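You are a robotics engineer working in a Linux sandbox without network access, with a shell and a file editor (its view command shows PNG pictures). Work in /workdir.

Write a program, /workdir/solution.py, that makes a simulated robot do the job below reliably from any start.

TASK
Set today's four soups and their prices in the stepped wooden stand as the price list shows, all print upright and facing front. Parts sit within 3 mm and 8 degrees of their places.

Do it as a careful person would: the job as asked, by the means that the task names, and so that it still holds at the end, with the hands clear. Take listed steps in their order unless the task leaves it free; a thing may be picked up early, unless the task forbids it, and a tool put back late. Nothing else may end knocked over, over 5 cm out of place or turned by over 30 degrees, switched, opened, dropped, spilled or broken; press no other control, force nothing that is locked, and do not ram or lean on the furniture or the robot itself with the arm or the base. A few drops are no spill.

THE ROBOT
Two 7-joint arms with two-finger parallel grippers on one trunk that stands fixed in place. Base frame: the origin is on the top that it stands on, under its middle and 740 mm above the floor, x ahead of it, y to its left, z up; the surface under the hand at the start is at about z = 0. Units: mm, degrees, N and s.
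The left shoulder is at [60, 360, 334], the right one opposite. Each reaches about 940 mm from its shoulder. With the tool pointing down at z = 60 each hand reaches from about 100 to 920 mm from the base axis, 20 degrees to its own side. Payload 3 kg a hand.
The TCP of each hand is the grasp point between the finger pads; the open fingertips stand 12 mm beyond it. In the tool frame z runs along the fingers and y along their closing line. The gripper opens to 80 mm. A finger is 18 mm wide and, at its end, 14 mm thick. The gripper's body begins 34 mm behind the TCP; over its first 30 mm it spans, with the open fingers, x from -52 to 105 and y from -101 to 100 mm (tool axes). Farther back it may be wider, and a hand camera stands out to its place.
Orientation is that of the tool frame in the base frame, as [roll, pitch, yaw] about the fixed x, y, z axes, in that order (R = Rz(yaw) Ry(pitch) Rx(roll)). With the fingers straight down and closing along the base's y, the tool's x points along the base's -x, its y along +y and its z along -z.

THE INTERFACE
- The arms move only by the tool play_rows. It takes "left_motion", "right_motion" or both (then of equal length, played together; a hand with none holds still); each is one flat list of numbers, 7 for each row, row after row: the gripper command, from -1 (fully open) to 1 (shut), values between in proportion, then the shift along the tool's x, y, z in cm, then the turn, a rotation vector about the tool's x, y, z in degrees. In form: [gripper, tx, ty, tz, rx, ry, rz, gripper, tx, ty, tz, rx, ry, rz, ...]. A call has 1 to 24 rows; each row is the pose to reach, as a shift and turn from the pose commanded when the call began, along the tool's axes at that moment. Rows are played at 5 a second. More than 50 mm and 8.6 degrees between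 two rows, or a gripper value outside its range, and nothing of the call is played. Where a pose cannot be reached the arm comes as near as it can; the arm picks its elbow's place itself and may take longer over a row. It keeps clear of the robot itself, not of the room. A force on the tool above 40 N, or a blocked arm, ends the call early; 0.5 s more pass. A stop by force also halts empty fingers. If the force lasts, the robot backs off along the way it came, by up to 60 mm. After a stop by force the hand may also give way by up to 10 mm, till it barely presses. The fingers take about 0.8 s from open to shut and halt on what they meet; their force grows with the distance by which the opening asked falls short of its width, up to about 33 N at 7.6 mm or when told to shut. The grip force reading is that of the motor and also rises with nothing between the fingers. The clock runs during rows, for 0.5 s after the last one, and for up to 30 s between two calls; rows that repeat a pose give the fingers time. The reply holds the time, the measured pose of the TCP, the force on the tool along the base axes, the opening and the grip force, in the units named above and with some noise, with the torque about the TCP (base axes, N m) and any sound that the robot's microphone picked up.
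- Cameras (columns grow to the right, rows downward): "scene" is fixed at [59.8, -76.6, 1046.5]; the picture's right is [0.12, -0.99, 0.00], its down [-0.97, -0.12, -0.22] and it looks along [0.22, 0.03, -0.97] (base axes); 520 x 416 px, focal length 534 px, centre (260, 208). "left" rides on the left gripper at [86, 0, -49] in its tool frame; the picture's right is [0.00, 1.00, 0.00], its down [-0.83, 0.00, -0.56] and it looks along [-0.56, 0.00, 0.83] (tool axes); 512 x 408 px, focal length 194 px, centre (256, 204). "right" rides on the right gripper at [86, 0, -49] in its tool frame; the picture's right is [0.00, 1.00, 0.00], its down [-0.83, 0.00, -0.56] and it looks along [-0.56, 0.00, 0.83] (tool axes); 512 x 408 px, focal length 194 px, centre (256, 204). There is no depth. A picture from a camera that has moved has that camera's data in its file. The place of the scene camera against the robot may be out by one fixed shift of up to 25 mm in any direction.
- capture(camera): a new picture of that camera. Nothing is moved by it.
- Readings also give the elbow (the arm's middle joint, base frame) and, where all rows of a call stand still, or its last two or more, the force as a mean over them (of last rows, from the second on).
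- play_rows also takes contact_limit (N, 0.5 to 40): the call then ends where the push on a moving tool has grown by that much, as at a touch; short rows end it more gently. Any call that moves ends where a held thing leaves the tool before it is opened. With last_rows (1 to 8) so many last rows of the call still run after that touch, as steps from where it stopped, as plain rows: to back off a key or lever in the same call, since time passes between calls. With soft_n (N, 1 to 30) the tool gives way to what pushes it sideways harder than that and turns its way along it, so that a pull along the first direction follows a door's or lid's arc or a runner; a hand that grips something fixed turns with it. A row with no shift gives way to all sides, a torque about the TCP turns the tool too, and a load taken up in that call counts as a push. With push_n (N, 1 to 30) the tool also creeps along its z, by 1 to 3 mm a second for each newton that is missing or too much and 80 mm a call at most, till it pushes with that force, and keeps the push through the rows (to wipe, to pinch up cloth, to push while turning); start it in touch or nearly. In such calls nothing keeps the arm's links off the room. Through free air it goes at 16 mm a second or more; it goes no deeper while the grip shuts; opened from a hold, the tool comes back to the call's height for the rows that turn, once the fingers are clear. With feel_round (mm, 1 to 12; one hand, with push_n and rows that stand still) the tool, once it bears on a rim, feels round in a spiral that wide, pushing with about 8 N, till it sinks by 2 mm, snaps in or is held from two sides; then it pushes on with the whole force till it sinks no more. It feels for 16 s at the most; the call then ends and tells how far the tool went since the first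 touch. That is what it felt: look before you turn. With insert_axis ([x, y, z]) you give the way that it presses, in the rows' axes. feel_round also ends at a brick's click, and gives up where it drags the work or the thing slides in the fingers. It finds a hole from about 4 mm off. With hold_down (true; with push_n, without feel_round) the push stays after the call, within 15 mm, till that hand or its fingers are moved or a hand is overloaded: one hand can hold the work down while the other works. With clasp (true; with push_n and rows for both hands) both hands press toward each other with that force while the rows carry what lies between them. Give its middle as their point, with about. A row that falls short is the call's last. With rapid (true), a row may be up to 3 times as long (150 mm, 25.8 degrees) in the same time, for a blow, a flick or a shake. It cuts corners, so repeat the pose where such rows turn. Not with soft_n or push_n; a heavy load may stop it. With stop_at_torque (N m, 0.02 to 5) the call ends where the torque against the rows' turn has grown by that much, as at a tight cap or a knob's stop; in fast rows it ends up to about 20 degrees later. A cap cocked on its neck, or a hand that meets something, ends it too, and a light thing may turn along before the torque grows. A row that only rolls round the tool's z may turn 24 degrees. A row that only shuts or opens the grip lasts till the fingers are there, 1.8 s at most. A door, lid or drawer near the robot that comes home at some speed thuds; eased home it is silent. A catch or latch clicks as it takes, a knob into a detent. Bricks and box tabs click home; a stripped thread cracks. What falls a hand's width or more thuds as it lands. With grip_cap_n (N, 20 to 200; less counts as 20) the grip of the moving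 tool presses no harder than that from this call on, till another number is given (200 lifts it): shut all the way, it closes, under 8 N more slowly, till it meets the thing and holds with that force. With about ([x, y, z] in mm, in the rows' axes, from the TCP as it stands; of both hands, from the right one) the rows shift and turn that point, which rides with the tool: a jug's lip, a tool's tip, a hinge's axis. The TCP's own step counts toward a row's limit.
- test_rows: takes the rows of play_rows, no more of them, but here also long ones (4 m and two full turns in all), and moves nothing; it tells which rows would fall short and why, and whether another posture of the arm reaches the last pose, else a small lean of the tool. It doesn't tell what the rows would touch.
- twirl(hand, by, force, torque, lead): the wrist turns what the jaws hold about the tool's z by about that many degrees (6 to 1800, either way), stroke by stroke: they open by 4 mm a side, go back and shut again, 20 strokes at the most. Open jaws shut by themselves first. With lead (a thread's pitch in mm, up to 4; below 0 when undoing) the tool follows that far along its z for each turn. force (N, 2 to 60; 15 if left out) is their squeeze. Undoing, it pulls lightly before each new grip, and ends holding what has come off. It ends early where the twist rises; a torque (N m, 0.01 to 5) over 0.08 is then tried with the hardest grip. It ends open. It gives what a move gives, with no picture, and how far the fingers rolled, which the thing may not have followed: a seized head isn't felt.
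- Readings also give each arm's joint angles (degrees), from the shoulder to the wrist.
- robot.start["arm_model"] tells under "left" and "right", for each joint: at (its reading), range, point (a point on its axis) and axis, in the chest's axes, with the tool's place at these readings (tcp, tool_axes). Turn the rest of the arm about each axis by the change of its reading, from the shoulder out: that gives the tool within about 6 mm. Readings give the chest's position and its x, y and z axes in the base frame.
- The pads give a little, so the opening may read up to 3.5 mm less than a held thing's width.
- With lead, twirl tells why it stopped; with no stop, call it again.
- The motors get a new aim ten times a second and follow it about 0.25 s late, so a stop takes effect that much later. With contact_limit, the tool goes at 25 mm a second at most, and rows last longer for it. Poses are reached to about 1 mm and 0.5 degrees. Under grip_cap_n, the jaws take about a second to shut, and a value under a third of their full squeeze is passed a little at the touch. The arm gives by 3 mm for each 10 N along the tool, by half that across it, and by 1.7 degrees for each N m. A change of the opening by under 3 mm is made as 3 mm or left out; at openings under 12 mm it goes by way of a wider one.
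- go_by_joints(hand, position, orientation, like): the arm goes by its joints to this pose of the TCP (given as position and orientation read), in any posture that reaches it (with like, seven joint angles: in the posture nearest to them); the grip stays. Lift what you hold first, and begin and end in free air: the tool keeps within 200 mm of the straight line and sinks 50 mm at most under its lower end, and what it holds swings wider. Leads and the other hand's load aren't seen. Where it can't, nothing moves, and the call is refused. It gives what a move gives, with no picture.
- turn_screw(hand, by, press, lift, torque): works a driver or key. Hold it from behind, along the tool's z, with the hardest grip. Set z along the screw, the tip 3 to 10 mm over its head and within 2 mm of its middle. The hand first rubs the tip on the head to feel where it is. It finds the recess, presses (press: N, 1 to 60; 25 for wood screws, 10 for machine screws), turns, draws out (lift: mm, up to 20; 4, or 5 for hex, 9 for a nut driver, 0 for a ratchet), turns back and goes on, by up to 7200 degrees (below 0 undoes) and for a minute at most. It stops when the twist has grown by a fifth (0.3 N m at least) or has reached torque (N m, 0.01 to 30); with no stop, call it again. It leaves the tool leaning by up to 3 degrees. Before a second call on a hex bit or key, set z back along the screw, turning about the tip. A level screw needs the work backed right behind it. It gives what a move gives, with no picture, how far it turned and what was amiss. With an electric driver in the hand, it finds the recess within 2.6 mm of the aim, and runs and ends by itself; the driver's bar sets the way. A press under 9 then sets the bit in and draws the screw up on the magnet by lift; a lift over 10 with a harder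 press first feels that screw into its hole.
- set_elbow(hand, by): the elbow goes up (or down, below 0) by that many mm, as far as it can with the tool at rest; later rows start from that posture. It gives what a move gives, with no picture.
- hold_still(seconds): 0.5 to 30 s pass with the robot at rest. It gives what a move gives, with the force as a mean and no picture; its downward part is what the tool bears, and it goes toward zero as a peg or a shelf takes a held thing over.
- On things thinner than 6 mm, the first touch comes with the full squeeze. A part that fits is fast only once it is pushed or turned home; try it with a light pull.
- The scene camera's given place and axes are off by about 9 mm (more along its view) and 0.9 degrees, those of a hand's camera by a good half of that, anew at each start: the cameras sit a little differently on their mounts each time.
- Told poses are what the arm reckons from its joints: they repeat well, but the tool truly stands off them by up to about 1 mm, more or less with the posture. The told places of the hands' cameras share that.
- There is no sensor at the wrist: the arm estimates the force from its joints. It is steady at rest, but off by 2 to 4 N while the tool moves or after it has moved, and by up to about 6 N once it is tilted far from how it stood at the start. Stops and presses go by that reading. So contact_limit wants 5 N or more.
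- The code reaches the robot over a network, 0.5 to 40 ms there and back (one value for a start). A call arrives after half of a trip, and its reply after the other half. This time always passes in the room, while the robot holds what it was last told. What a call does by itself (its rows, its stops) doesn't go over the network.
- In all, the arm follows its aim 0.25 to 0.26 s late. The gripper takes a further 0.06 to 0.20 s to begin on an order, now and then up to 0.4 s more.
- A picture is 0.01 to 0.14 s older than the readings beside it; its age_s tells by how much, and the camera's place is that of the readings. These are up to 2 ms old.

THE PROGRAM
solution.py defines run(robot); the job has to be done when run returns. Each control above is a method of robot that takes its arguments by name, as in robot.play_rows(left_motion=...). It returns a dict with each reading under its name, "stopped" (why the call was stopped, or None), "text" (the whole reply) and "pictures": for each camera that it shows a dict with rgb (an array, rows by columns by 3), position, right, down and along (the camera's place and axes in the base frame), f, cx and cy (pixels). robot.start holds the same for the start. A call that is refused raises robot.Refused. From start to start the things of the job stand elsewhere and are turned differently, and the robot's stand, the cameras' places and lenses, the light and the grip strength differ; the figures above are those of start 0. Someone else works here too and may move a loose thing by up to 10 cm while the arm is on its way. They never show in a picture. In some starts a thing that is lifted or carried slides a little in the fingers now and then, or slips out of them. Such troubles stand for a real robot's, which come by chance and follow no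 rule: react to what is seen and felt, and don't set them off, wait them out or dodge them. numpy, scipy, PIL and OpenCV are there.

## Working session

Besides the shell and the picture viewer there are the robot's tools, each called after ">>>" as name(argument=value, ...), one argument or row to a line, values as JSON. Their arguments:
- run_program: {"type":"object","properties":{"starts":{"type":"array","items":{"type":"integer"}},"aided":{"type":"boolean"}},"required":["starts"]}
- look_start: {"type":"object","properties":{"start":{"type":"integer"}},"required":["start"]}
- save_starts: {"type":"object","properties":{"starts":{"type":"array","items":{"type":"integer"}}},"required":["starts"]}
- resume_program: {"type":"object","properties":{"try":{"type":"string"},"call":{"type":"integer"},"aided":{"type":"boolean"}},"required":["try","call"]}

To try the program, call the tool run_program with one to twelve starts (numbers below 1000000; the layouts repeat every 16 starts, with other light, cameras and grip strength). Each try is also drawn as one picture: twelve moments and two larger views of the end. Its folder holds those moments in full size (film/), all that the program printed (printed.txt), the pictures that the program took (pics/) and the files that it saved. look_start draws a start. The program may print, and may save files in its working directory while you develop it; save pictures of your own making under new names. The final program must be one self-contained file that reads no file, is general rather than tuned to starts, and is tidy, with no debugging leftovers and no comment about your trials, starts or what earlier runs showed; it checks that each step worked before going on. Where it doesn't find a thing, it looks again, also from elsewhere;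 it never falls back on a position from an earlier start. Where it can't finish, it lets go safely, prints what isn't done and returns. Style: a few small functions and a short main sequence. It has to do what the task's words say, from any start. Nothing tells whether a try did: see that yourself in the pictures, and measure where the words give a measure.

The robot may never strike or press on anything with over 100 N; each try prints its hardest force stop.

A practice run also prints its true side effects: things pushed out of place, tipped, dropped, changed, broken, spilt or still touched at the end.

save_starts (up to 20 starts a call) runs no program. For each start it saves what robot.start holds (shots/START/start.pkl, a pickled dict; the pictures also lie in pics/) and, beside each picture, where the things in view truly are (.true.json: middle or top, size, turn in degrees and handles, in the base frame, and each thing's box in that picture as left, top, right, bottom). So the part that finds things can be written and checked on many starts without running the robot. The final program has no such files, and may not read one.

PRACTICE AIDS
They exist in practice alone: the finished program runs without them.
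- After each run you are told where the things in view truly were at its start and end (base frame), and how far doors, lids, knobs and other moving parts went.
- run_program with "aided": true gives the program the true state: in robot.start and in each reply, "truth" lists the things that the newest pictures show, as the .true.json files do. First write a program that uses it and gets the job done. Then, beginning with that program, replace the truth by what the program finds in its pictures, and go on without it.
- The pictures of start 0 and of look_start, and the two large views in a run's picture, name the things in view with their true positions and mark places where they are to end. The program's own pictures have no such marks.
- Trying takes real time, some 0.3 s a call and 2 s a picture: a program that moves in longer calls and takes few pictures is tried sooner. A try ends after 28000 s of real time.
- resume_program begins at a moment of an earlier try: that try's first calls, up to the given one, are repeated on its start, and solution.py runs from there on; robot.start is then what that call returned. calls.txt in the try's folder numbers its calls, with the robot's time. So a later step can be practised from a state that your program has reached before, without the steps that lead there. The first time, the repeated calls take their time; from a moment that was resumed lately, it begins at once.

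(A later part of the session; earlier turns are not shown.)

```bash
cd /workdir; grep -v -E " (inspect|aim|seated|wiggled|insert|felt) " runs/031_start104/notes.txt | cut -c1-210 | sed -n 1,75p
```

```text
 192  23 c96 !!NoWay go_by_joints was refused: it found no way there; nothing moved [575, 38, 651] read_parts/look/travel/hop/hop/call
 195  23 c98 !!NoWay go_by_joints was refused: it found no way there; nothing moved [458, 146, 553] survey/read_parts/look/travel/hop/call
 198  23 c100 !!NoWay go_by_joints was refused: it found no way there; nothing moved [520, -190, 351] survey/read_parts/look/travel/hop/call
 200  23 c102 !!NoWay go_by_joints was refused: it found no way there; nothing moved [366, -244, 298] survey/read_parts/look/travel/hop/call
 200  23 c102 !!NoWay no free way for the left arm [366, -244, 298] look_around/look_around/survey/read_parts/look/travel
 314  35 c160 !!NoWay the left arm took another posture [265, 36, 721] survey/read_parts/look/travel/hop/hop
 314  35 c160 !!NoWay no free way for the left arm [265, 36, 721] look_around/look_around/survey/read_parts/look/travel
 375  40 c185 !!NoWay no free way for the right arm [241, -441, 180] look_around/look_around/survey/read_parts/look/travel
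 435  45 c211 survey parts 21 placed 0 matched 18 of 18 clutter 36 unread 3 lying cpu 130
 435  45 c211 == (0, 2) right [201.1, 43.8] 46.04 1.0
 475  45 c213 !!NoWay the right arm took another posture [70, -154, 517] deliver/take/visit/travel/hop
 484  46 c218 take 0.96 [-0.7, 0.7, 2.2] [73.0, -1.0, -2.0, 151.0, -0.0, 30.0, -104.0]
 492  46 c223 gripped 16 16.0 16.0 [0.4, -0.1, -0.0, 0.1, -0.0, 0.3]
 514  49 c243 == (0, 3) left [488.6, -231.0] 279.7 1.0
 529  50 c251 take 0.98 [1.0, -0.3, 1.5] [67.0, 62.0, -18.0, 46.0, -0.0, 90.0, -43.0]
 537  50 c256 gripped 16 16.0 16.0 [0.3, -0.7, 0.3, -0.0, -0.0, 0.2]
 560  53 c276 == (0, 4) right [408.8, -397.7] 71.83 1.0
 572  54 c283 take 1.0 [0.1, -0.3, -1.4] [-4.0, -13.0, -2.0, 165.0, -1.0, 28.0, 9.0]
 580  54 c288 gripped 16 16.0 16.0 [0.0, -0.1, 0.0, -0.2, -0.0, -0.4]
 601  57 c308 == (0, 0) right [191.4, 240.1] 173.43 0.99
 610  58 c312 take 0.98 [-0.3, 0.9, -0.1] [56.0, 21.0, 16.0, 125.0, -5.0, 24.0, -193.0]
 620  58 c319 gripped 16 16.0 16.0 [-0.4, -0.3, 0.1, -0.2, 0.0, 0.4]
 649  61 c342 == (1, 2) right [463.4, -177.4] 185.82 1.0
 654  62 c346 take 0.94 [-0.3, 0.1, -4.0] [-4.0, 11.0, 24.0, 133.0, 9.0, 58.0, 24.0]
 663  62 c351 gripped 24 24.0 24.0 [-0.1, -0.5, 0.1, -0.1, -0.0, -0.0]
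 681  65 c371 relay left [221.5, -121.3, 18.0] [-0.0, 0.0, 1.0] [180.0, 0.0, 18.0] 19.27 19.1
 697  66 c378 take 0.94 [-0.4, 0.6, -4.1] [67.0, 10.0, 4.0, 136.0, -1.0, 34.0, -148.0]
 705  66 c383 gripped 16 16.0 16.0 [-0.5, 0.0, -0.2, -0.1, -0.2, 0.2]
 718  66 c390 set [0.4, -0.3, 0.3]
 724  67 c396 stands True [0.3, -0.5, -0.0, -0.0, -0.0, -2.6]
 727  68 c399 == (1, 1) left [179.5, -0.7] 46.34 1.0
 735  69 c403 take 0.98 [1.0, 0.8, 0.3] [70.0, -8.0, 2.0, 160.0, 1.0, 29.0, 30.0]
 744  69 c408 gripped 16 16.0 16.0 [0.5, 0.0, -0.5, 0.0, 0.4, 0.5]
 764  72 c428 relay left [236.4, -323.9, 18.0] [0.0, 0.0, 1.0] [285.0, -385.0, 18.0] 78.32 38.03
 771  72 c430 !!NoWay go_by_joints was refused: it found no way there; nothing moved [333, 6, 153] take/visit/travel/hop/call
 772  72 c432 !!NoWay go_by_joints was refused: it found no way there; nothing moved [397, -59, 272] take/visit/travel/hop/call
 773  72 c434 !!NoWay go_by_joints was refused: it found no way there; nothing moved [388, -108, 196] take/visit/travel/hop/call
 775  72 c436 !!NoWay go_by_joints was refused: it found no way there; nothing moved [266, -203, 426] take/visit/travel/hop/call
 775  72 c436 !!NoWay no free way for the left arm [266, -203, 426] fill_next/relay/take/visit/travel
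 775  72 c436 relay left [236.4, -323.9, 18.0] [0.0, 0.0, 1.0] [285.0, -385.0, 18.0] 98.85 51.54
 787  73 c440 take 0.96 [0.0, -0.8, 0.4] [50.0, 44.0, 29.0, 88.0, -10.0, 54.0, -88.0]
 795  73 c445 gripped 24 24.0 24.0 [-1.0, -0.1, -0.1, -0.2, 0.2, 0.1]
 811  73 c454 set [-0.4, 0.9, 0.3]
 817  74 c460 stands True [0.7, -1.4, -0.0, -0.0, 0.0, 1.6]
 828  75 c466 == (1, 3) left [285.4, -386.5] 98.74 1.0
 842  76 c473 take 0.88 [0.1, 1.0, -2.4] [69.0, 62.0, 2.0, 47.0, -2.0, 71.0, 56.0]
 853  76 c480 gripped 16 16.0 16.0 [0.4, -0.2, 0.6, 0.0, 0.0, -0.3]
 885  79 c501 == (1, 4) left [167.5, -99.4] 50.22 1.0
 890  80 c505 take 0.86 [0.5, -0.0, 4.2] [68.0, 5.0, 8.0, 143.0, -1.0, 32.0, 15.0]
 899  80 c510 gripped 16 16.0 16.0 [0.4, -0.2, -0.0, 0.4, -0.0, 0.3]
 918  83 c530 relay left [52.5, 209.3, 18.0] [0.0, -0.0, 1.0] [530.0, 350.0, 18.0] 298.81 86.33
 921  83 c531 !!NoWay no free way for the left arm [325, -96, 153] fill_next/relay/take/visit/travel
 921  83 c531 relay right [52.5, 209.3, 18.0] [0.0, -0.0, 1.0] [180.0, 0.0, 18.0] 358.52 129.36
 948  84 c538 take 0.94 [0.6, 0.2, 0.2] [12.0, 16.0, 63.0, 145.0, -37.0, 16.0, 29.0]
 961  84 c545 gripped 16 16.0 40.35 [-0.2, -0.0, 0.1, -0.0, -0.3, 0.1]
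 980  84 c556 set [-0.9, -0.7, -2.4]
 987  85 c563 stands False [-0.4, 1.5, 44.5, -0.0, 90.0, 0.0]
 987  85 c563 !!Trouble a part did not stay where it was set down [139, 49, 182] run/run/work/fill_next/relay/set_down
1127  98 c622 survey parts 13 placed 8 matched 10 of 10 clutter 37 unread 0 lying cpu 258
1127  98 c622 == (1, 0) left [184.2, -14.0] 96.25 0.96
1151  99 c626 take 1.0 [-0.2, -0.0, 0.0] [69.0, -6.0, 3.0, 157.0, 1.0, 29.0, -31.0]
1159  99 c631 gripped 16 16.0 16.0 [0.4, -0.5, 0.4, 0.2, -0.4, -0.0]
1171 101 c642 !!Misfit the stand has been moved [336, 111, 76] deliver/insert/insert/look_at_stand/picture/check_stand
1184 101 c649 set [-0.0, 0.2, 1.0]
1190 102 c655 stands True [0.9, 0.4, -0.0, -0.0, -0.0, 0.5]
1194 102 c657 !!NoWay go_by_joints was refused: it found no way there; nothing moved [119, -80, 132] set_down/read_parts/look/travel/hop/call
1195 102 c659 !!NoWay go_by_joints was refused: it found no way there; nothing moved [120, -80, 132] set_down/read_parts/look/travel/hop/call
1196 102 c661 !!NoWay go_by_joints was refused: it found no way there; nothing moved [121, -81, 132] set_down/read_parts/look/travel/hop/call
1197 102 c663 !!NoWay go_by_joints was refused: it found no way there; nothing moved [121, -81, 132] set_down/read_parts/look/travel/hop/call
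1197 102 c663 !!NoWay no free way for the left arm [121, -81, 132] work/free_hands/set_down/read_parts/look/travel
1197 102 c664 !!NoWay go_by_joints was refused: it found no way there; nothing moved [121, -81, 132] set_down/read_parts/look/travel/hop/call
1198 102 c666 !!NoWay go_by_joints was refused: it found no way there; nothing moved [255, -23, 192] set_down/read_parts/look/travel/hop/call
1200 102 c668 !!NoWay go_by_joints was refused: it found no way there; nothing moved [206, -104, 348] set_down/read_parts/look/travel/hop/call
1202 102 c670 !!NoWay go_by_joints was refused: it found no way there; nothing moved [370, 51, 347] set_down/read_parts/look/travel/hop/call
1202 102 c670 !!NoWay no free way for the left arm [370, 51, 347] work/free_hands/set_down/read_parts/look/travel
```

```bash
cd /workdir; grep -v -E " (inspect|aim|seated|wiggled|insert|felt|take|gripped) |go_by_joints was" runs/031_start104/notes.txt | cut -c1-170 | sed -n 45,115p
```

```text
1633 135 c856 set [-0.6, 0.5, -0.7]
1640 136 c862 stands True [-0.1, 2.5, 0.0, 0.0, -0.0, -0.1]
1642 137 c865 relay left [178.4, -1.4, 18.0] [-0.0, 0.0, -1.0] [180.0, 0.0, 18.0] 19.28 19.11
1675 138 c883 set [0.5, 0.5, 0.4]
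1681 139 c889 stands True [0.0, 0.7, 0.0, -0.0, -0.0, 2.5]
1684 140 c892 relay right [179.2, -0.3, 18.0] [-0.0, -0.0, -1.0] [180.0, 0.0, 18.0] 19.12 19.0
1719 141 c911 set [-0.2, 0.2, 0.7]
1725 142 c917 stands True [0.4, 0.1, 0.0, -0.0, -0.0, -0.2]
1728 143 c920 relay left [180.1, -0.5, 18.0] [-0.0, 0.0, -1.0] [180.0, 0.0, 18.0] 19.06 19.16
1760 144 c938 set [0.4, 0.5, -0.5]
1766 145 c944 stands True [-0.5, 0.1, 0.0, 0.0, -0.0, -1.5]
1769 146 c947 relay right [180.3, 0.3, 18.0] [-0.0, -0.0, -1.0] [180.0, 0.0, 18.0] 18.91 19.03
1804 147 c966 set [0.2, 0.5, 0.9]
1811 148 c972 stands True [0.1, -1.0, 0.0, -0.0, 0.0, -0.0]
1813 149 c975 relay right [179.3, -0.8, 18.0] [-0.0, 0.0, -1.0] [180.0, 0.0, 18.0] 19.2 19.0
1837 150 c990 set [-0.1, -0.4, 0.4]
1844 151 c996 stands True [0.3, -0.1, 0.0, -0.0, 0.0, -0.4]
1846 152 c999 relay right [179.6, 0.1, 18.0] [-0.0, 0.0, -1.0] [180.0, 0.0, 18.0] 19.17 19.19
1870 153 c1014 set [-0.6, -0.5, -0.6]
1877 154 c1020 stands True [-0.1, -1.0, 0.0, 0.0, 0.0, 2.8]
1879 155 c1023 relay right [179.1, -0.7, 18.0] [-0.0, 0.0, -1.0] [180.0, 0.0, 18.0] 19.82 19.65
1903 156 c1038 set [0.9, -0.3, 0.4]
1910 157 c1044 stands True [-0.0, -0.0, 0.0, 0.0, 0.0, -0.6]
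1912 158 c1047 relay right [180.1, -0.1, 18.0] [-0.0, 0.0, -1.0] [180.0, 0.0, 18.0] 19.71 19.69
1939 159 c1063 set [-0.9, -0.1, 0.5]
1945 160 c1069 stands True [1.8, -0.0, 0.0, 0.0, -0.0, 0.3]
1947 161 c1072 relay left [178.5, -1.0, 18.0] [-0.0, 0.0, -1.0] [180.0, 0.0, 18.0] 19.58 19.38
1979 162 c1090 set [0.0, 0.4, 0.0]
1986 163 c1096 stands True [0.0, -0.9, 0.0, 0.0, 0.0, -2.8]
1988 164 c1099 relay right [180.3, -0.9, 18.0] [-0.0, 0.0, -1.0] [180.0, 0.0, 18.0] 19.55 19.36
2023 165 c1118 set [0.3, 0.2, -0.9]
2030 166 c1124 stands True [-0.1, -0.3, 0.0, 0.0, 0.0, 2.2]
2032 167 c1127 relay left [180.4, -0.9, 18.0] [-0.0, 0.0, -1.0] [180.0, 0.0, 18.0] 18.97 19.17
2066 168 c1145 set [-0.3, -0.3, 1.2]
2073 169 c1151 stands True [-0.6, -0.3, 0.0, 0.0, 0.0, -0.3]
2076 170 c1154 relay right [180.3, -0.8, 18.0] [-0.0, 0.0, -1.0] [180.0, 0.0, 18.0] 19.3 19.13
2112 171 c1173 set [-0.3, -0.0, 0.3]
2118 172 c1179 stands True [-0.4, 0.2, 0.0, 0.0, -0.0, -0.1]
2121 173 c1182 relay left [180.3, 0.2, 18.0] [-0.0, 0.0, -1.0] [180.0, 0.0, 18.0] 19.38 19.43
2157 174 c1201 set [-0.6, -0.3, 0.1]
2163 175 c1207 stands True [-0.3, 0.4, 0.0, 0.0, 0.0, -0.4]
2166 176 c1210 relay right [179.6, -0.3, 18.0] [-0.0, 0.0, -1.0] [180.0, 0.0, 18.0] 19.63 19.56
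2199 177 c1228 set [-1.1, -0.6, -0.4]
2205 178 c1234 stands True [0.0, 0.9, 0.0, 0.0, 0.0, -0.4]
2207 179 c1237 relay left [179.4, -0.8, 18.0] [-0.0, 0.0, -1.0] [180.0, 0.0, 18.0] 19.64 19.8
2240 180 c1255 set [-0.5, -0.2, -0.4]
2247 181 c1261 stands True [0.3, 0.4, 0.0, 0.0, 0.0, -0.4]
2249 182 c1264 relay left [180.0, -0.7, 18.0] [-0.0, 0.0, -1.0] [180.0, 0.0, 18.0] 19.18 19.27
2282 183 c1280 set [-0.6, -0.1, -0.8]
2288 184 c1286 stands True [-0.7, -0.3, 0.0, 0.0, 0.0, 0.2]
2291 185 c1289 relay left [180.2, -0.6, 18.0] [-0.0, 0.0, -1.0] [180.0, 0.0, 18.0] 19.33 19.46
2319 186 c1305 set [0.4, 0.5, 0.2]
2327 187 c1312 stands True [0.3, -0.9, 0.0, 0.0, 0.0, 0.3]
2329 188 c1315 relay left [180.0, 1.0, 18.0] [-0.0, 0.0, -1.0] [180.0, 0.0, 18.0] 19.57 19.34
2356 189 c1331 set [0.5, 0.4, 0.2]
2363 190 c1337 stands True [1.4, 0.0, 0.0, 0.0, -0.0, -4.0]
2366 191 c1340 relay left [180.1, -0.9, 18.0] [-0.0, 0.0, -1.0] [180.0, 0.0, 18.0] 18.85 19.0
2397 192 c1356 set [-0.4, -0.3, -0.4]
2404 193 c1362 stands True [-0.1, -0.6, 0.0, 0.0, 0.0, -0.6]
2406 194 c1365 relay right [179.8, -0.7, 18.0] [-0.0, 0.0, -1.0] [180.0, 0.0, 18.0] 19.61 19.45
2444 195 c1384 set [-0.6, 0.2, -0.7]
2451 196 c1390 stands True [0.7, -0.4, 0.0, 0.0, -0.0, 0.3]
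2453 197 c1393 relay right [180.4, 0.4, 18.0] [0.0, 0.0, -1.0] [180.0, 0.0, 18.0] 19.26 19.36
2487 198 c1409 set [-0.0, 0.4, 0.9]
2493 199 c1415 stands True [-0.3, 0.5, 0.0, -0.0, 0.0, -0.3]
2496 200 c1418 relay right [179.8, 0.5, 18.0] [-0.0, 0.0, -1.0] [180.0, 0.0, 18.0] 18.9 19.01
2524 201 c1433 set [0.6, -0.6, 0.8]
2530 202 c1439 stands True [-0.3, 0.1, 0.0, -0.0, -0.0, 0.1]
2533 203 c1442 relay left [180.3, -0.0, 18.0] [-0.0, 0.0, -1.0] [180.0, 0.0, 18.0] 19.29 19.31
2567 204 c1461 set [0.4, 0.7, 0.2]
2574 205 c1467 stands True [-0.4, -0.3, 0.0, -0.0, 0.0, 1.1]
```

View /workdir/runs/031_start104/film.png

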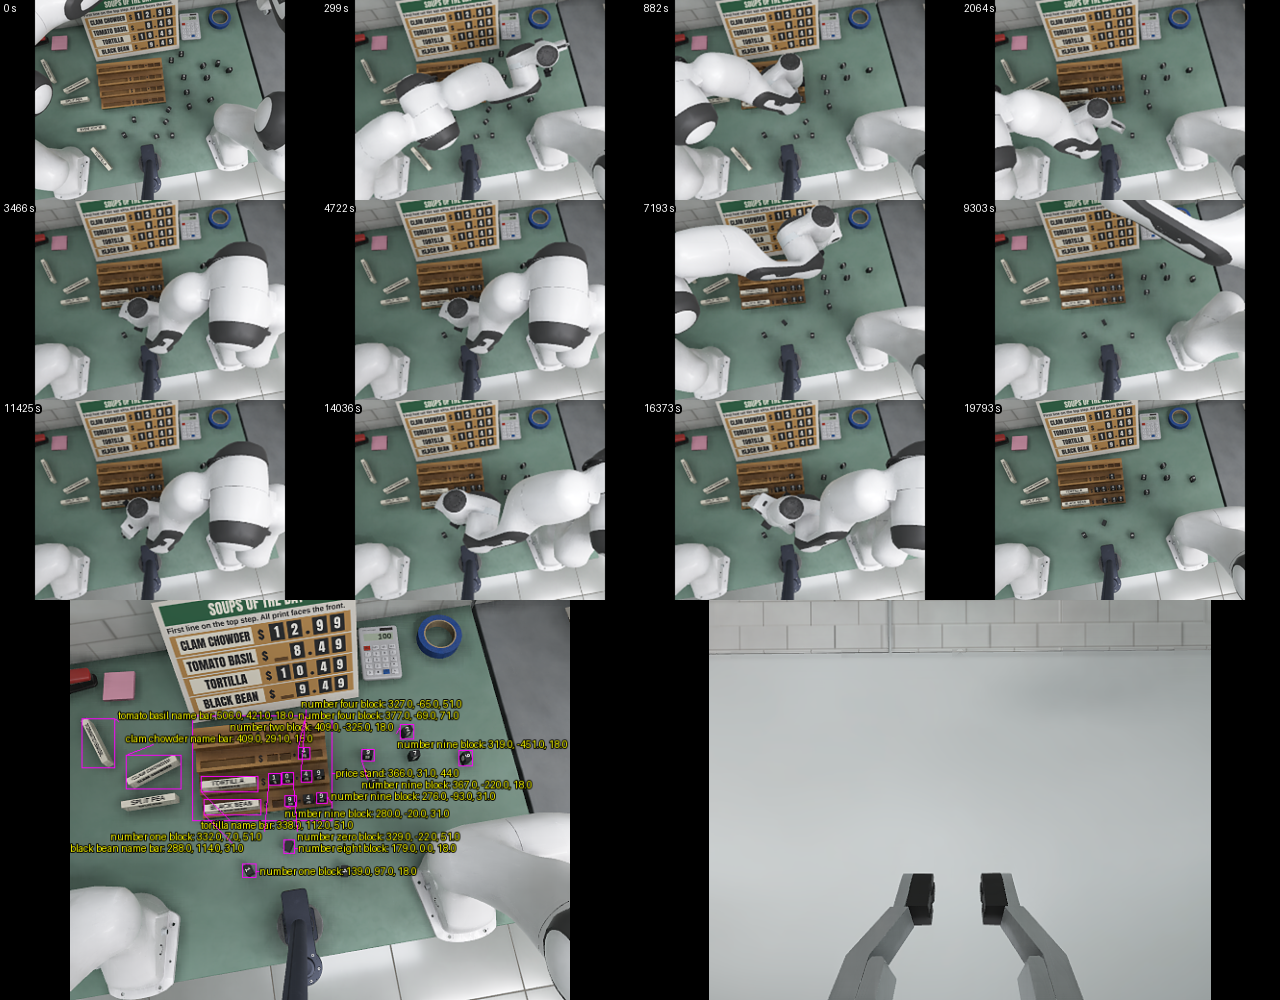

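```bash
cd /workdir; grep -v -E " (inspect|aim|seated|wiggled|insert|felt) |go_by_joints was" runs/031_start104/notes.txt | cut -c1-190 | awk '$1>1200 && $1<1650' | head -50; grep -E "survey|DROP|Trouble" runs/031_start104/notes.txt | cut -c1-200 | head -50
```

```text
1202 102 c670 !!NoWay no free way for the left arm [370, 51, 347] work/free_hands/set_down/read_parts/look/travel
1333 114 c722 survey parts 13 placed 8 matched 10 of 10 clutter 36 unread 0 lying cpu 327
1333 114 c722 == (1, 0) right [180.4, 0.1] 51.89 0.96
1360 115 c729 take 1.0 [-0.3, -0.1, -0.0] [71.0, -8.0, 1.0, 160.0, 0.0, 29.0, -67.0]
1368 115 c734 gripped 16 16.0 16.0 [0.5, 0.1, 0.5, -0.1, 0.1, -0.2]
1391 118 c755 == (2, 2) left [108.2, -46.3] 199.98 0.99
1405 119 c763 take 1.0 [-0.4, 0.5, -1.5] [82.0, 7.0, 1.0, 137.0, 2.0, 60.0, -177.0]
1413 119 c768 gripped 16 16.0 16.0 [-0.3, 0.7, 0.1, 0.1, -0.0, 0.2]
1426 119 c775 DROP False (2, 2) [-34.9, 27.4, 148.1]
1426 119 c775 !!Trouble staged drop [394, 64, 158] run/run/work/fill_next/deliver/insert
1593 135 c839 stray False [354.0, 60.0, 72.0] [354.9, 58.9, 59.9] [0.0, -0.1, -1.0] 0.63 0.01 0.14 True
1593 135 c839 survey parts 12 placed 9 matched 9 of 9 clutter 38 unread 1 lying [354.9, 58.9, 59.9, 0.0, -0.1, -1.0] cpu 416
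1593 135 c839 relay right [354.9, 58.9, 59.9] [0.0, -0.1, -1.0] [180.0, 0.0, 18.0] 188.82 18.37
1620 135 c849 gripped 23 16.0 26.97 [-0.3, -0.1, 0.1, 0.0, -0.4, -0.1]
1631 135 c856 STOP play_rows stopped in row 11 (right hand): the force on the tool passed its limit at 40 N (the readings are fro [232.2, 360.5, 975.5] [180.4, 1.0, 36.8]
1633 135 c856 set [-0.6, 0.5, -0.7]
1640 136 c862 stands True [-0.1, 2.5, 0.0, 0.0, -0.0, -0.1]
1642 137 c865 relay left [178.4, -1.4, 18.0] [-0.0, 0.0, -1.0] [180.0, 0.0, 18.0] 19.28 19.11
 195  23 c98 !!NoWay go_by_joints was refused: it found no way there; nothing moved [458, 146, 553] survey/read_parts/look/travel/hop/call
 198  23 c100 !!NoWay go_by_joints was refused: it found no way there; nothing moved [520, -190, 351] survey/read_parts/look/travel/hop/call
 200  23 c102 !!NoWay go_by_joints was refused: it found no way there; nothing moved [366, -244, 298] survey/read_parts/look/travel/hop/call
 200  23 c102 !!NoWay no free way for the left arm [366, -244, 298] look_around/look_around/survey/read_parts/look/travel
 314  35 c160 !!NoWay the left arm took another posture [265, 36, 721] survey/read_parts/look/travel/hop/hop
 314  35 c160 !!NoWay no free way for the left arm [265, 36, 721] look_around/look_around/survey/read_parts/look/travel
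 375  40 c185 !!NoWay no free way for the right arm [241, -441, 180] look_around/look_around/survey/read_parts/look/travel
 435  45 c211 survey parts 21 placed 0 matched 18 of 18 clutter 36 unread 3 lying cpu 130
 987  85 c563 !!Trouble a part did not stay where it was set down [139, 49, 182] run/run/work/fill_next/relay/set_down
1127  98 c622 survey parts 13 placed 8 matched 10 of 10 clutter 37 unread 0 lying cpu 258
1333 114 c722 survey parts 13 placed 8 matched 10 of 10 clutter 36 unread 0 lying cpu 327
1426 119 c775 DROP False (2, 2) [-34.9, 27.4, 148.1]
1426 119 c775 !!Trouble staged drop [394, 64, 158] run/run/work/fill_next/deliver/insert
1593 135 c839 survey parts 12 placed 9 matched 9 of 9 clutter 38 unread 1 lying [354.9, 58.9, 59.9, 0.0, -0.1, -1.0] cpu 416
2663 211 c1522 !!Trouble a part did not stay where it was set down [264, -41, 182] run/run/work/fill_next/relay/set_down
2789 223 c1577 survey parts 12 placed 9 matched 9 of 9 clutter 37 unread 1 lying [177.9, 0.8, 18.0, -0.0, 0.0, -1.0] cpu 547
3134 246 c1786 !!Trouble a part did not stay where it was set down [264, 40, 182] run/run/work/fill_next/relay/set_down
3289 259 c1853 !!NoWay go_by_joints was refused: it found no way there; nothing moved [548, -87, 325] survey/read_parts/look/travel/hop/call
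3291 259 c1855 !!NoWay go_by_joints was refused: it found no way there; nothing moved [369, -36, 395] survey/read_parts/look/travel/hop/call
3292 259 c1857 !!NoWay go_by_joints was refused: it found no way there; nothing moved [354, -227, 537] survey/read_parts/look/travel/hop/call
3292 259 c1857 !!NoWay no free way for the left arm [354, -227, 537] look_around/look_around/survey/read_parts/look/travel
3292 259 c1857 survey parts 12 placed 9 matched 9 of 9 clutter 39 unread 1 lying [180.0, -1.3, 18.0, 0.0, -0.0, -1.0] cpu 646
3914 303 c2247 !!Trouble a part did not stay where it was set down [264, 41, 182] run/run/work/fill_next/relay/set_down
4054 317 c2310 survey parts 12 placed 9 matched 9 of 9 clutter 39 unread 1 lying [179.3, -0.7, 18.0, -0.0, 0.0, -1.0] cpu 769
4447 343 c2544 !!Trouble a part did not stay where it was set down [264, 40, 182] run/run/work/fill_next/relay/set_down
4582 357 c2606 survey parts 12 placed 9 matched 9 of 9 clutter 38 unread 1 lying [180.2, -0.5, 18.0, 0.0, -0.0, -1.0] cpu 866
5499 425 c3203 !!Trouble a part did not stay where it was set down [264, 40, 182] run/run/work/fill_next/relay/set_down
5620 437 c3255 survey parts 12 placed 9 matched 9 of 9 clutter 39 unread 1 lying [179.7, -1.1, 18.0, 0.0, -0.0, -1.0] cpu 986
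5968 463 c3482 !!Trouble a part did not stay where it was set down [264, 40, 182] run/run/work/fill_next/relay/set_down
6109 477 c3545 survey parts 12 placed 9 matched 9 of 9 clutter 38 unread 1 lying [180.0, -0.4, 18.0, -0.0, -0.0, -1.0] cpu 1077
6380 494 c3701 !!Trouble a part did not stay where it was set down [264, 41, 182] run/run/work/fill_next/relay/set_down
6500 506 c3754 survey parts 12 placed 9 matched 9 of 9 clutter 36 unread 1 lying [179.2, -1.1, 18.0, 0.0, -0.0, -1.0] cpu 1147
6594 511 c3803 !!Trouble a part did not stay where it was set down [264, 40, 182] run/run/work/fill_next/relay/set_down
6735 526 c3870 survey parts 12 placed 9 matched 9 of 9 clutter 38 unread 1 lying [180.0, -1.0, 18.0, -0.0, -0.0, -1.0] cpu 1223
7081 549 c4078 !!Trouble a part did not stay where it was set down [264, 40, 182] run/run/work/fill_next/relay/set_down
7206 562 c4134 survey parts 12 placed 9 matched 9 of 9 clutter 38 unread 1 lying [179.7, -1.2, 18.0, -0.0, -0.0, -1.0] cpu 1321
8137 630 c4727 DROP False (2, 4) [100.5, -45.2, 153.8]
8137 630 c4727 !!Trouble staged drop [314, -68, 164] run/run/work/fill_next/deliver/insert
8269 642 c4785 survey parts 11 placed 10 matched 8 of 8 clutter 37 unread 2 lying [180.2, -0.3, 18.0, -0.0, -0.0, -1.0] [281.7, -158.4, 8.0, 0.0, -1.0, 0.0] cpu 1444
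9995 773 c5889 survey parts 11 placed 10 matched 8 of 8 clutter 37 unread 1 lying [180.2, -1.1, 18.0, 0.0, -0.0, -1.0] cpu 1602
11013 847 c6549 !!Trouble a part did not stay where it was set down [264, -40, 182] run/run/work/fill_next/relay/set_down
11142 858 c6601 survey parts 11 placed 10 matched 8 of 8 clutter 37 unread 1 lying [179.0, -0.3, 18.0, 0.0, -0.0, -1.0] cpu 1726
11339 873 c6685 !!NoWay go_by_joints was refused: it found no way there; nothing moved [315, -190, 362] survey/read_parts/look/travel/hop/call
11340 873 c6687 !!NoWay go_by_joints was refused: it found no way there; nothing moved [314, -189, 362] survey/read_parts/look/travel/hop/call
11342 873 c6689 !!NoWay go_by_joints was refused: it found no way there; nothing moved [348, -2, 520] survey/read_parts/look/travel/hop/call
11342 873 c6689 !!NoWay no free way for the left arm [348, -2, 520] look_around/look_around/survey/read_parts/look/travel
11342 873 c6689 survey parts 11 placed 10 matched 8 of 8 clutter 37 unread 1 lying [180.8, -1.1, 18.0, -0.0, -0.0, -1.0] cpu 1803
11820 908 c6997 !!Trouble a part did not stay where it was set down [264, 40, 182] run/run/work/fill_next/relay/set_down
11938 919 c7047 survey parts 11 placed 10 matched 8 of 8 clutter 39 unread 1 lying [179.3, -0.9, 18.0, 0.0, -0.0, -1.0] cpu 1888
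12125 930 c7154 !!Trouble a part did not stay where it was set down [264, 41, 182] run/run/work/fill_next/relay/set_down
```

```bash
cd /workdir; grep -E "survey|DROP|!!Trouble|!!Misfit|STOP" runs/031_start108/notes.txt | grep -v NoWay | cut -c1-200 | head -30; grep -E " relay " runs/031_start108/notes.txt | cut -c1-150 | sed -n '1,25p'
```

```text
 434  48 c214 survey parts 20 placed 0 matched 18 of 18 clutter 45 unread 1 lying [225.6, 355.3, 18.0, -0.0, 0.1, 1.0] cpu 156
 718  65 c390 DROP False (0, 4) [99.2, 2.5, 151.6]
 718  65 c390 !!Trouble staged drop [344, -32, 162] run/run/work/fill_next/deliver/insert
 916  87 c479 survey parts 19 placed 2 matched 16 of 16 clutter 39 unread 1 lying [355.4, -38.3, 70.7, -0.0, -1.0, 0.1] cpu 264
1295 119 c751 !!Misfit the stand has been moved [307, 145, 76] deliver/insert/insert/look_at_stand/picture/check_stand
1446 134 c819 survey parts 13 placed 8 matched 10 of 10 clutter 45 unread 1 lying [180.3, -69.4, 8.0, -0.0, -1.0, -0.0] cpu 361
1509 137 c842 !!Misfit the stand has been moved [307, 120, 75] deliver/insert/insert/look_at_stand/picture/check_stand
1674 152 c916 survey parts 13 placed 8 matched 10 of 10 clutter 43 unread 1 lying [181.2, -69.6, 8.0, -0.0, -1.0, -0.0] cpu 434
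1797 161 c996 DROP False (2, 3) [10.6, -7.9, 161.9]
1797 161 c996 !!Trouble staged drop [334, 58, 172] run/run/work/fill_next/deliver/insert
1967 179 c1066 survey parts 11 placed 10 matched 8 of 8 clutter 47 unread 2 lying [181.1, -69.3, 8.0, -0.0, -1.0, -0.0] [253.8, 60.6, 39.1, -0.1, 0.0, 1.0] cpu 516
3534 312 c2108 survey parts 11 placed 10 matched 8 of 8 clutter 44 unread 1 lying [180.6, 35.4, 18.0, 0.0, -0.0, -1.0] cpu 705
5182 444 c3153 survey parts 11 placed 10 matched 8 of 8 clutter 46 unread 1 lying [181.2, 34.8, 18.0, 0.0, 0.0, -1.0] cpu 883
6749 576 c4179 survey parts 11 placed 10 matched 8 of 8 clutter 45 unread 1 lying [179.5, 33.6, 18.0, 0.0, -0.0, -1.0] cpu 1062
8389 709 c5227 survey parts 11 placed 10 matched 8 of 8 clutter 44 unread 1 lying [180.6, 35.1, 18.0, 0.0, 0.0, -1.0] cpu 1238
9968 841 c6263 survey parts 11 placed 10 matched 8 of 8 clutter 45 unread 1 lying [179.9, 35.5, 18.0, 0.0, 0.0, -1.0] cpu 1415
11590 973 c7298 survey parts 11 placed 10 matched 8 of 8 clutter 45 unread 1 lying [181.3, 34.9, 18.0, -0.0, -0.0, -1.0] cpu 1586
13271 1107 c8351 survey parts 11 placed 10 matched 8 of 8 clutter 46 unread 1 lying [181.0, 34.9, 18.0, 0.0, -0.0, -1.0] cpu 1761
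14915 1239 c9392 survey parts 11 placed 10 matched 8 of 8 clutter 45 unread 1 lying [182.4, 35.0, 18.0, 0.0, 0.0, -1.0] cpu 1942
16671 1378 c10479 survey parts 11 placed 10 matched 8 of 8 clutter 45 unread 2 lying [180.4, 34.5, 18.0, -0.0, -0.0, -1.0] [138.2, 208.7, 17.8, 0.0, 0.1, 1.0] cpu 2151
18332 1511 c11532 survey parts 11 placed 10 matched 8 of 8 clutter 46 unread 1 lying [181.4, 35.3, 18.0, 0.0, -0.0, -1.0] cpu 2327
19926 1642 c12544 survey parts 11 placed 10 matched 8 of 8 clutter 44 unread 1 lying [182.7, 34.8, 18.0, 0.0, 0.0, -1.0] cpu 2570
21687 1775 c13580 survey parts 11 placed 10 matched 8 of 8 clutter 47 unread 1 lying [181.1, 35.0, 18.0, 0.0, -0.0, -1.0] cpu 2754
23485 1906 c14605 survey parts 11 placed 10 matched 8 of 8 clutter 44 unread 1 lying [182.4, 34.8, 18.0, -0.0, 0.0, -1.0] cpu 2936
 434  48 c214 relay right [225.6, 355.3, 18.0] [-0.0, 0.1, 1.0] [425.0, 350.0, 18.0] 167.68 52.76
 505  51 c251 relay right [478.9, -80.8, 18.0] [0.0, -0.0, 1.0] [495.0, -420.0, 18.0] 133.53 6.54
 650  62 c350 relay right [477.0, -164.2, 18.0] [0.0, -0.0, 1.0] [495.0, -315.0, 18.0] 60.31 5.59
 916  87 c479 relay left [355.4, -38.3, 70.7] [-0.0, -1.0, 0.1] [180.0, -70.0, 8.0] 104.87 55.62
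1091 101 c599 relay left [80.0, -24.6, 18.0] [-0.0, -0.0, 1.0] [215.0, -140.0, 18.0] 284.99 147.33
1967 179 c1066 relay right [253.8, 60.6, 39.1] [-0.1, 0.0, 1.0] [180.0, 35.0, 18.0] 129.14 21.55
2025 181 c1095 relay left [181.1, -69.3, 8.0] [-0.0, -1.0, -0.0] [180.0, -140.0, 19.3] 194.53 73.2
2067 184 c1122 relay right [180.3, 34.2, 18.0] [-0.0, 0.0, -1.0] [180.0, 35.0, 18.0] 20.71 20.68
2108 187 c1149 relay right [179.9, 35.1, 18.0] [0.0, -0.0, -1.0] [180.0, 35.0, 18.0] 21.85 21.78
2143 190 c1174 relay right [179.4, 34.2, 18.0] [0.0, 0.0, -1.0] [180.0, 35.0, 18.0] 20.77 20.63
2177 193 c1198 relay right [180.6, 34.5, 18.0] [0.0, 0.0, -1.0] [180.0, 35.0, 18.0] 21.77 21.73
2211 196 c1222 relay right [178.9, 33.7, 18.0] [0.0, 0.0, -1.0] [180.0, 35.0, 18.0] 21.83 21.27
2246 199 c1246 relay right [179.6, 34.5, 18.0] [0.0, 0.0, -1.0] [180.0, 35.0, 18.0] 22.1 22.11
2282 202 c1270 relay right [180.8, 35.0, 18.0] [0.0, 0.0, -1.0] [180.0, 35.0, 18.0] 20.4 20.98
2319 205 c1295 relay right [179.8, 35.9, 18.0] [0.0, 0.0, -1.0] [180.0, 35.0, 18.0] 21.96 21.53
2353 208 c1320 relay right [179.9, 35.3, 18.0] [0.0, 0.0, -1.0] [180.0, 35.0, 18.0] 21.49 21.5
2389 211 c1345 relay right [180.0, 34.6, 18.0] [0.0, 0.0, -1.0] [180.0, 35.0, 18.0] 20.85 20.93
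2423 214 c1369 relay right [180.1, 35.1, 18.0] [0.0, -0.0, -1.0] [180.0, 35.0, 18.0] 21.91 21.91
2457 217 c1393 relay right [181.0, 35.7, 18.0] [0.0, -0.0, -1.0] [180.0, 35.0, 18.0] 20.68 20.64
2492 220 c1417 relay right [179.9, 34.8, 18.0] [0.0, -0.0, -1.0] [180.0, 35.0, 18.0] 21.14 21.12
2529 223 c1442 relay right [179.1, 36.4, 18.0] [0.0, -0.0, -1.0] [180.0, 35.0, 18.0] 22.08 22.15
2563 226 c1467 relay right [180.1, 35.4, 18.0] [0.0, -0.0, -1.0] [180.0, 35.0, 18.0] 22.01 22.01
2600 229 c1492 relay right [181.3, 36.3, 18.0] [0.0, -0.0, -1.0] [180.0, 35.0, 18.0] 21.21 21.17
2636 232 c1516 relay right [179.2, 36.0, 18.0] [0.0, -0.0, -1.0] [180.0, 35.0, 18.0] 22.14 21.79
2674 235 c1541 relay right [180.4, 35.7, 18.0] [0.0, -0.0, -1.0] [180.0, 35.0, 18.0] 21.58 21.57
```

```bash
cd /workdir; grep -v -E " (inspect|aim|seated|wiggled|insert|felt) |go_by_joints was" runs/031_start107/notes.txt | cut -c1-200 | head -40; echo; for s in 96 97 98 99 104 107 108 110; do echo $s $(tail -3 runs/031_start$s/calls.txt | cut -c1-100 | tail -1) $(grep -i -E "real|hardest" runs/031_start$s/printed.txt | cut -c1-100); done
```

```text
 155  18 c84 !!NoWay no free way for the left arm [366, -257, 435] look_around/look_around/survey/read_parts/look/travel
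 271  29 c143 !!NoWay no free way for the left arm [281, -133, 562] look_around/look_around/survey/read_parts/look/travel
 417  41 c198 stray False [382.0, -278.0, 24.0] [383.6, -276.9, 20.1] [0.0, 0.0, 1.0] 0.73 0.03 0.15 True
 417  41 c198 survey parts 21 placed 0 matched 18 of 18 clutter 34 unread 2 lying [383.6, -276.9, 20.1, 0.0, 0.0, 1.0] cpu 155
 417  41 c198 relay right [383.6, -276.9, 20.1] [0.0, 0.0, 1.0] [425.0, -245.0, 18.0] 78.15 8.23
 438  41 c206 gripped 15 16.0 16.4 [0.5, -0.1, 0.3, 0.1, 0.0, -0.1]
 451  41 c213 set [-0.8, 0.2, -2.6]
 457  42 c219 stands True [0.7, 0.5, -0.0, -0.0, -0.0, 2.3]
 466  44 c226 relay right [106.0, 232.9, 18.0] [-0.0, 0.0, 1.0] [390.0, 385.0, 18.0] 326.6 92.58
 475  45 c231 take 0.98 [1.7, -1.8, 0.4] [31.0, 34.0, 44.0, 114.0, 6.0, 39.0, -90.0]
 485  45 c238 STOP play_rows stopped in row 1 (left hand): the force on the tool passed its limit at 40 N (the readings are from  [233.2, 358.4, 975.4] [143.2, 244.4, 29.7]
 486  45 c238 gripped 22 16.0 38.94 [0.5, 0.5, -0.5, 0.2, 0.1, -0.0]
 488  45 c240 !!Misfit the fingers did not get a part free [144, 245, 30] run/run/work/fill_next/relay/take
 673  62 c316 stray True [118.0, 254.0, 8.0] [98.7, 249.0, 23.2] [0.1, -0.8, -0.6] 0.68 0.11 0.29 True
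 673  62 c316 survey parts 21 placed 0 matched 18 of 18 clutter 36 unread 1 lying [98.7, 249.0, 23.2, 0.1, -0.8, -0.6] cpu 241
 673  62 c316 relay right [98.7, 249.0, 23.2] [0.1, -0.8, -0.6] [495.0, 350.0, 17.5] 395.12 103.54
 699  62 c326 gripped 35 16.0 58.27 [-0.1, -0.1, -0.2, -0.1, 0.0, -0.1]
 702  62 c328 !!Misfit the fingers did not get a part free [129, 246, 25] run/work/clear_strays/relay/take
 890  79 c406 stray True [138.0, 246.0, 8.0] [95.2, 246.3, 23.9] [-0.1, -0.0, 1.0] 0.53 0.1 0.22 True
 890  79 c406 survey parts 21 placed 0 matched 18 of 18 clutter 35 unread 1 lying [95.2, 246.3, 23.9, -0.1, -0.0, 1.0] cpu 332
 890  79 c406 relay right [95.2, 246.3, 23.9] [-0.1, -0.0, 1.0] [390.0, 385.0, 18.0] 332.75 28.48
 914  79 c416 gripped 16 16.0 16.7 [-0.2, 0.0, -0.3, 0.1, 0.1, -0.3]
 917  79 c418 !!Misfit the fingers did not get a part free [157, 244, 33] run/work/clear_strays/relay/take
1078  94 c488 stray True [-42.0, 86.0, 88.0] [-96.8, 140.0, 29.6] [-0.2, 0.8, 0.6] 1.36 0.0 1.13 True
1131  99 c515 stray True [116.0, 252.0, 8.0] [97.7, 246.2, 23.7] [-0.1, -0.1, 1.0] 0.56 0.09 0.24 True
1131  99 c515 survey parts 21 placed 0 matched 18 of 18 clutter 44 unread 1 lying [97.7, 246.2, 23.7, -0.1, -0.1, 1.0] cpu 399
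1131  99 c515 relay right [97.7, 246.2, 23.7] [-0.1, -0.1, 1.0] [390.0, 385.0, 18.0] 343.69 72.75
1159  99 c525 gripped 37 16.0 42.82 [-0.4, -0.0, 0.0, 0.2, -0.3, 0.1]
1162  99 c527 !!Misfit the fingers did not get a part free [125, 244, 31] run/work/clear_strays/relay/take
1275 109 c576 !!NoWay the right arm took another posture [531, -482, 247] survey/read_parts/look/travel/hop/hop
1337 115 c599 stray True [128.0, 244.0, 16.0] [96.3, 248.7, 23.4] [-0.1, -0.9, 0.4] 0.72 0.16 0.31 True
1337 115 c599 survey parts 21 placed 0 matched 18 of 18 clutter 46 unread 1 lying [96.3, 248.7, 23.4, -0.1, -0.9, 0.4] cpu 484
1337 115 c599 relay right [96.3, 248.7, 23.4] [-0.1, -0.9, 0.4] [390.0, 385.0, 15.8] 370.72 76.54
1368 115 c611 gripped 41 16.0 60.51 [0.1, 0.3, 0.0, 0.0, 0.1, 0.1]
1371 115 c613 !!Misfit the fingers did not get a part free [131, 243, 23] run/work/clear_strays/relay/take
1503 128 c664 stray True [376.0, -664.0, 48.0] [423.1, -715.8, 10.1] [0.0, 1.0, -0.1] 1.36 0.0 1.07 True
1503 128 c664 survey parts 21 placed 0 matched 18 of 18 clutter 44 unread 1 lying [423.1, -715.8, 10.1, 0.0, 1.0, -0.1] cpu 547
1503 128 c664 relay right [423.1, -715.8, 10.1] [0.0, 1.0, -0.1] [460.0, -560.0, 8.0] 483.04 45.59
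1528 128 c675 gripped 0 16.0 59.57 [-0.1, 0.2, 0.3, -0.1, 0.2, -0.1]
1530 128 c676 !!Misfit the fingers did not get a part free [430, -710, 23] run/work/clear_strays/relay/take

96 2109 4376.8 s go_by_joints real 5442 cpu 1467 pics 376
97 1191 2092.1 s go_by_joints real 2740 cpu 527 pics 190
98 2453 4429.6 s go_by_joints real 5218 cpu 1063 pics 378
99 1575 2842.7 s go_by_joints real 3524 cpu 643 pics 239
104 11728 19793.3 s go_by_joints real 20157 cpu 2981 pics 1501
107 2276 5298.5 s go_by_joints real 7137 cpu 1863 pics 439
108 15604 25201.5 s go_by_joints real 27060 cpu 3042 pics 2026
110 1835 3350.3 s go_by_joints real 3977 cpu 767 pics 281
```

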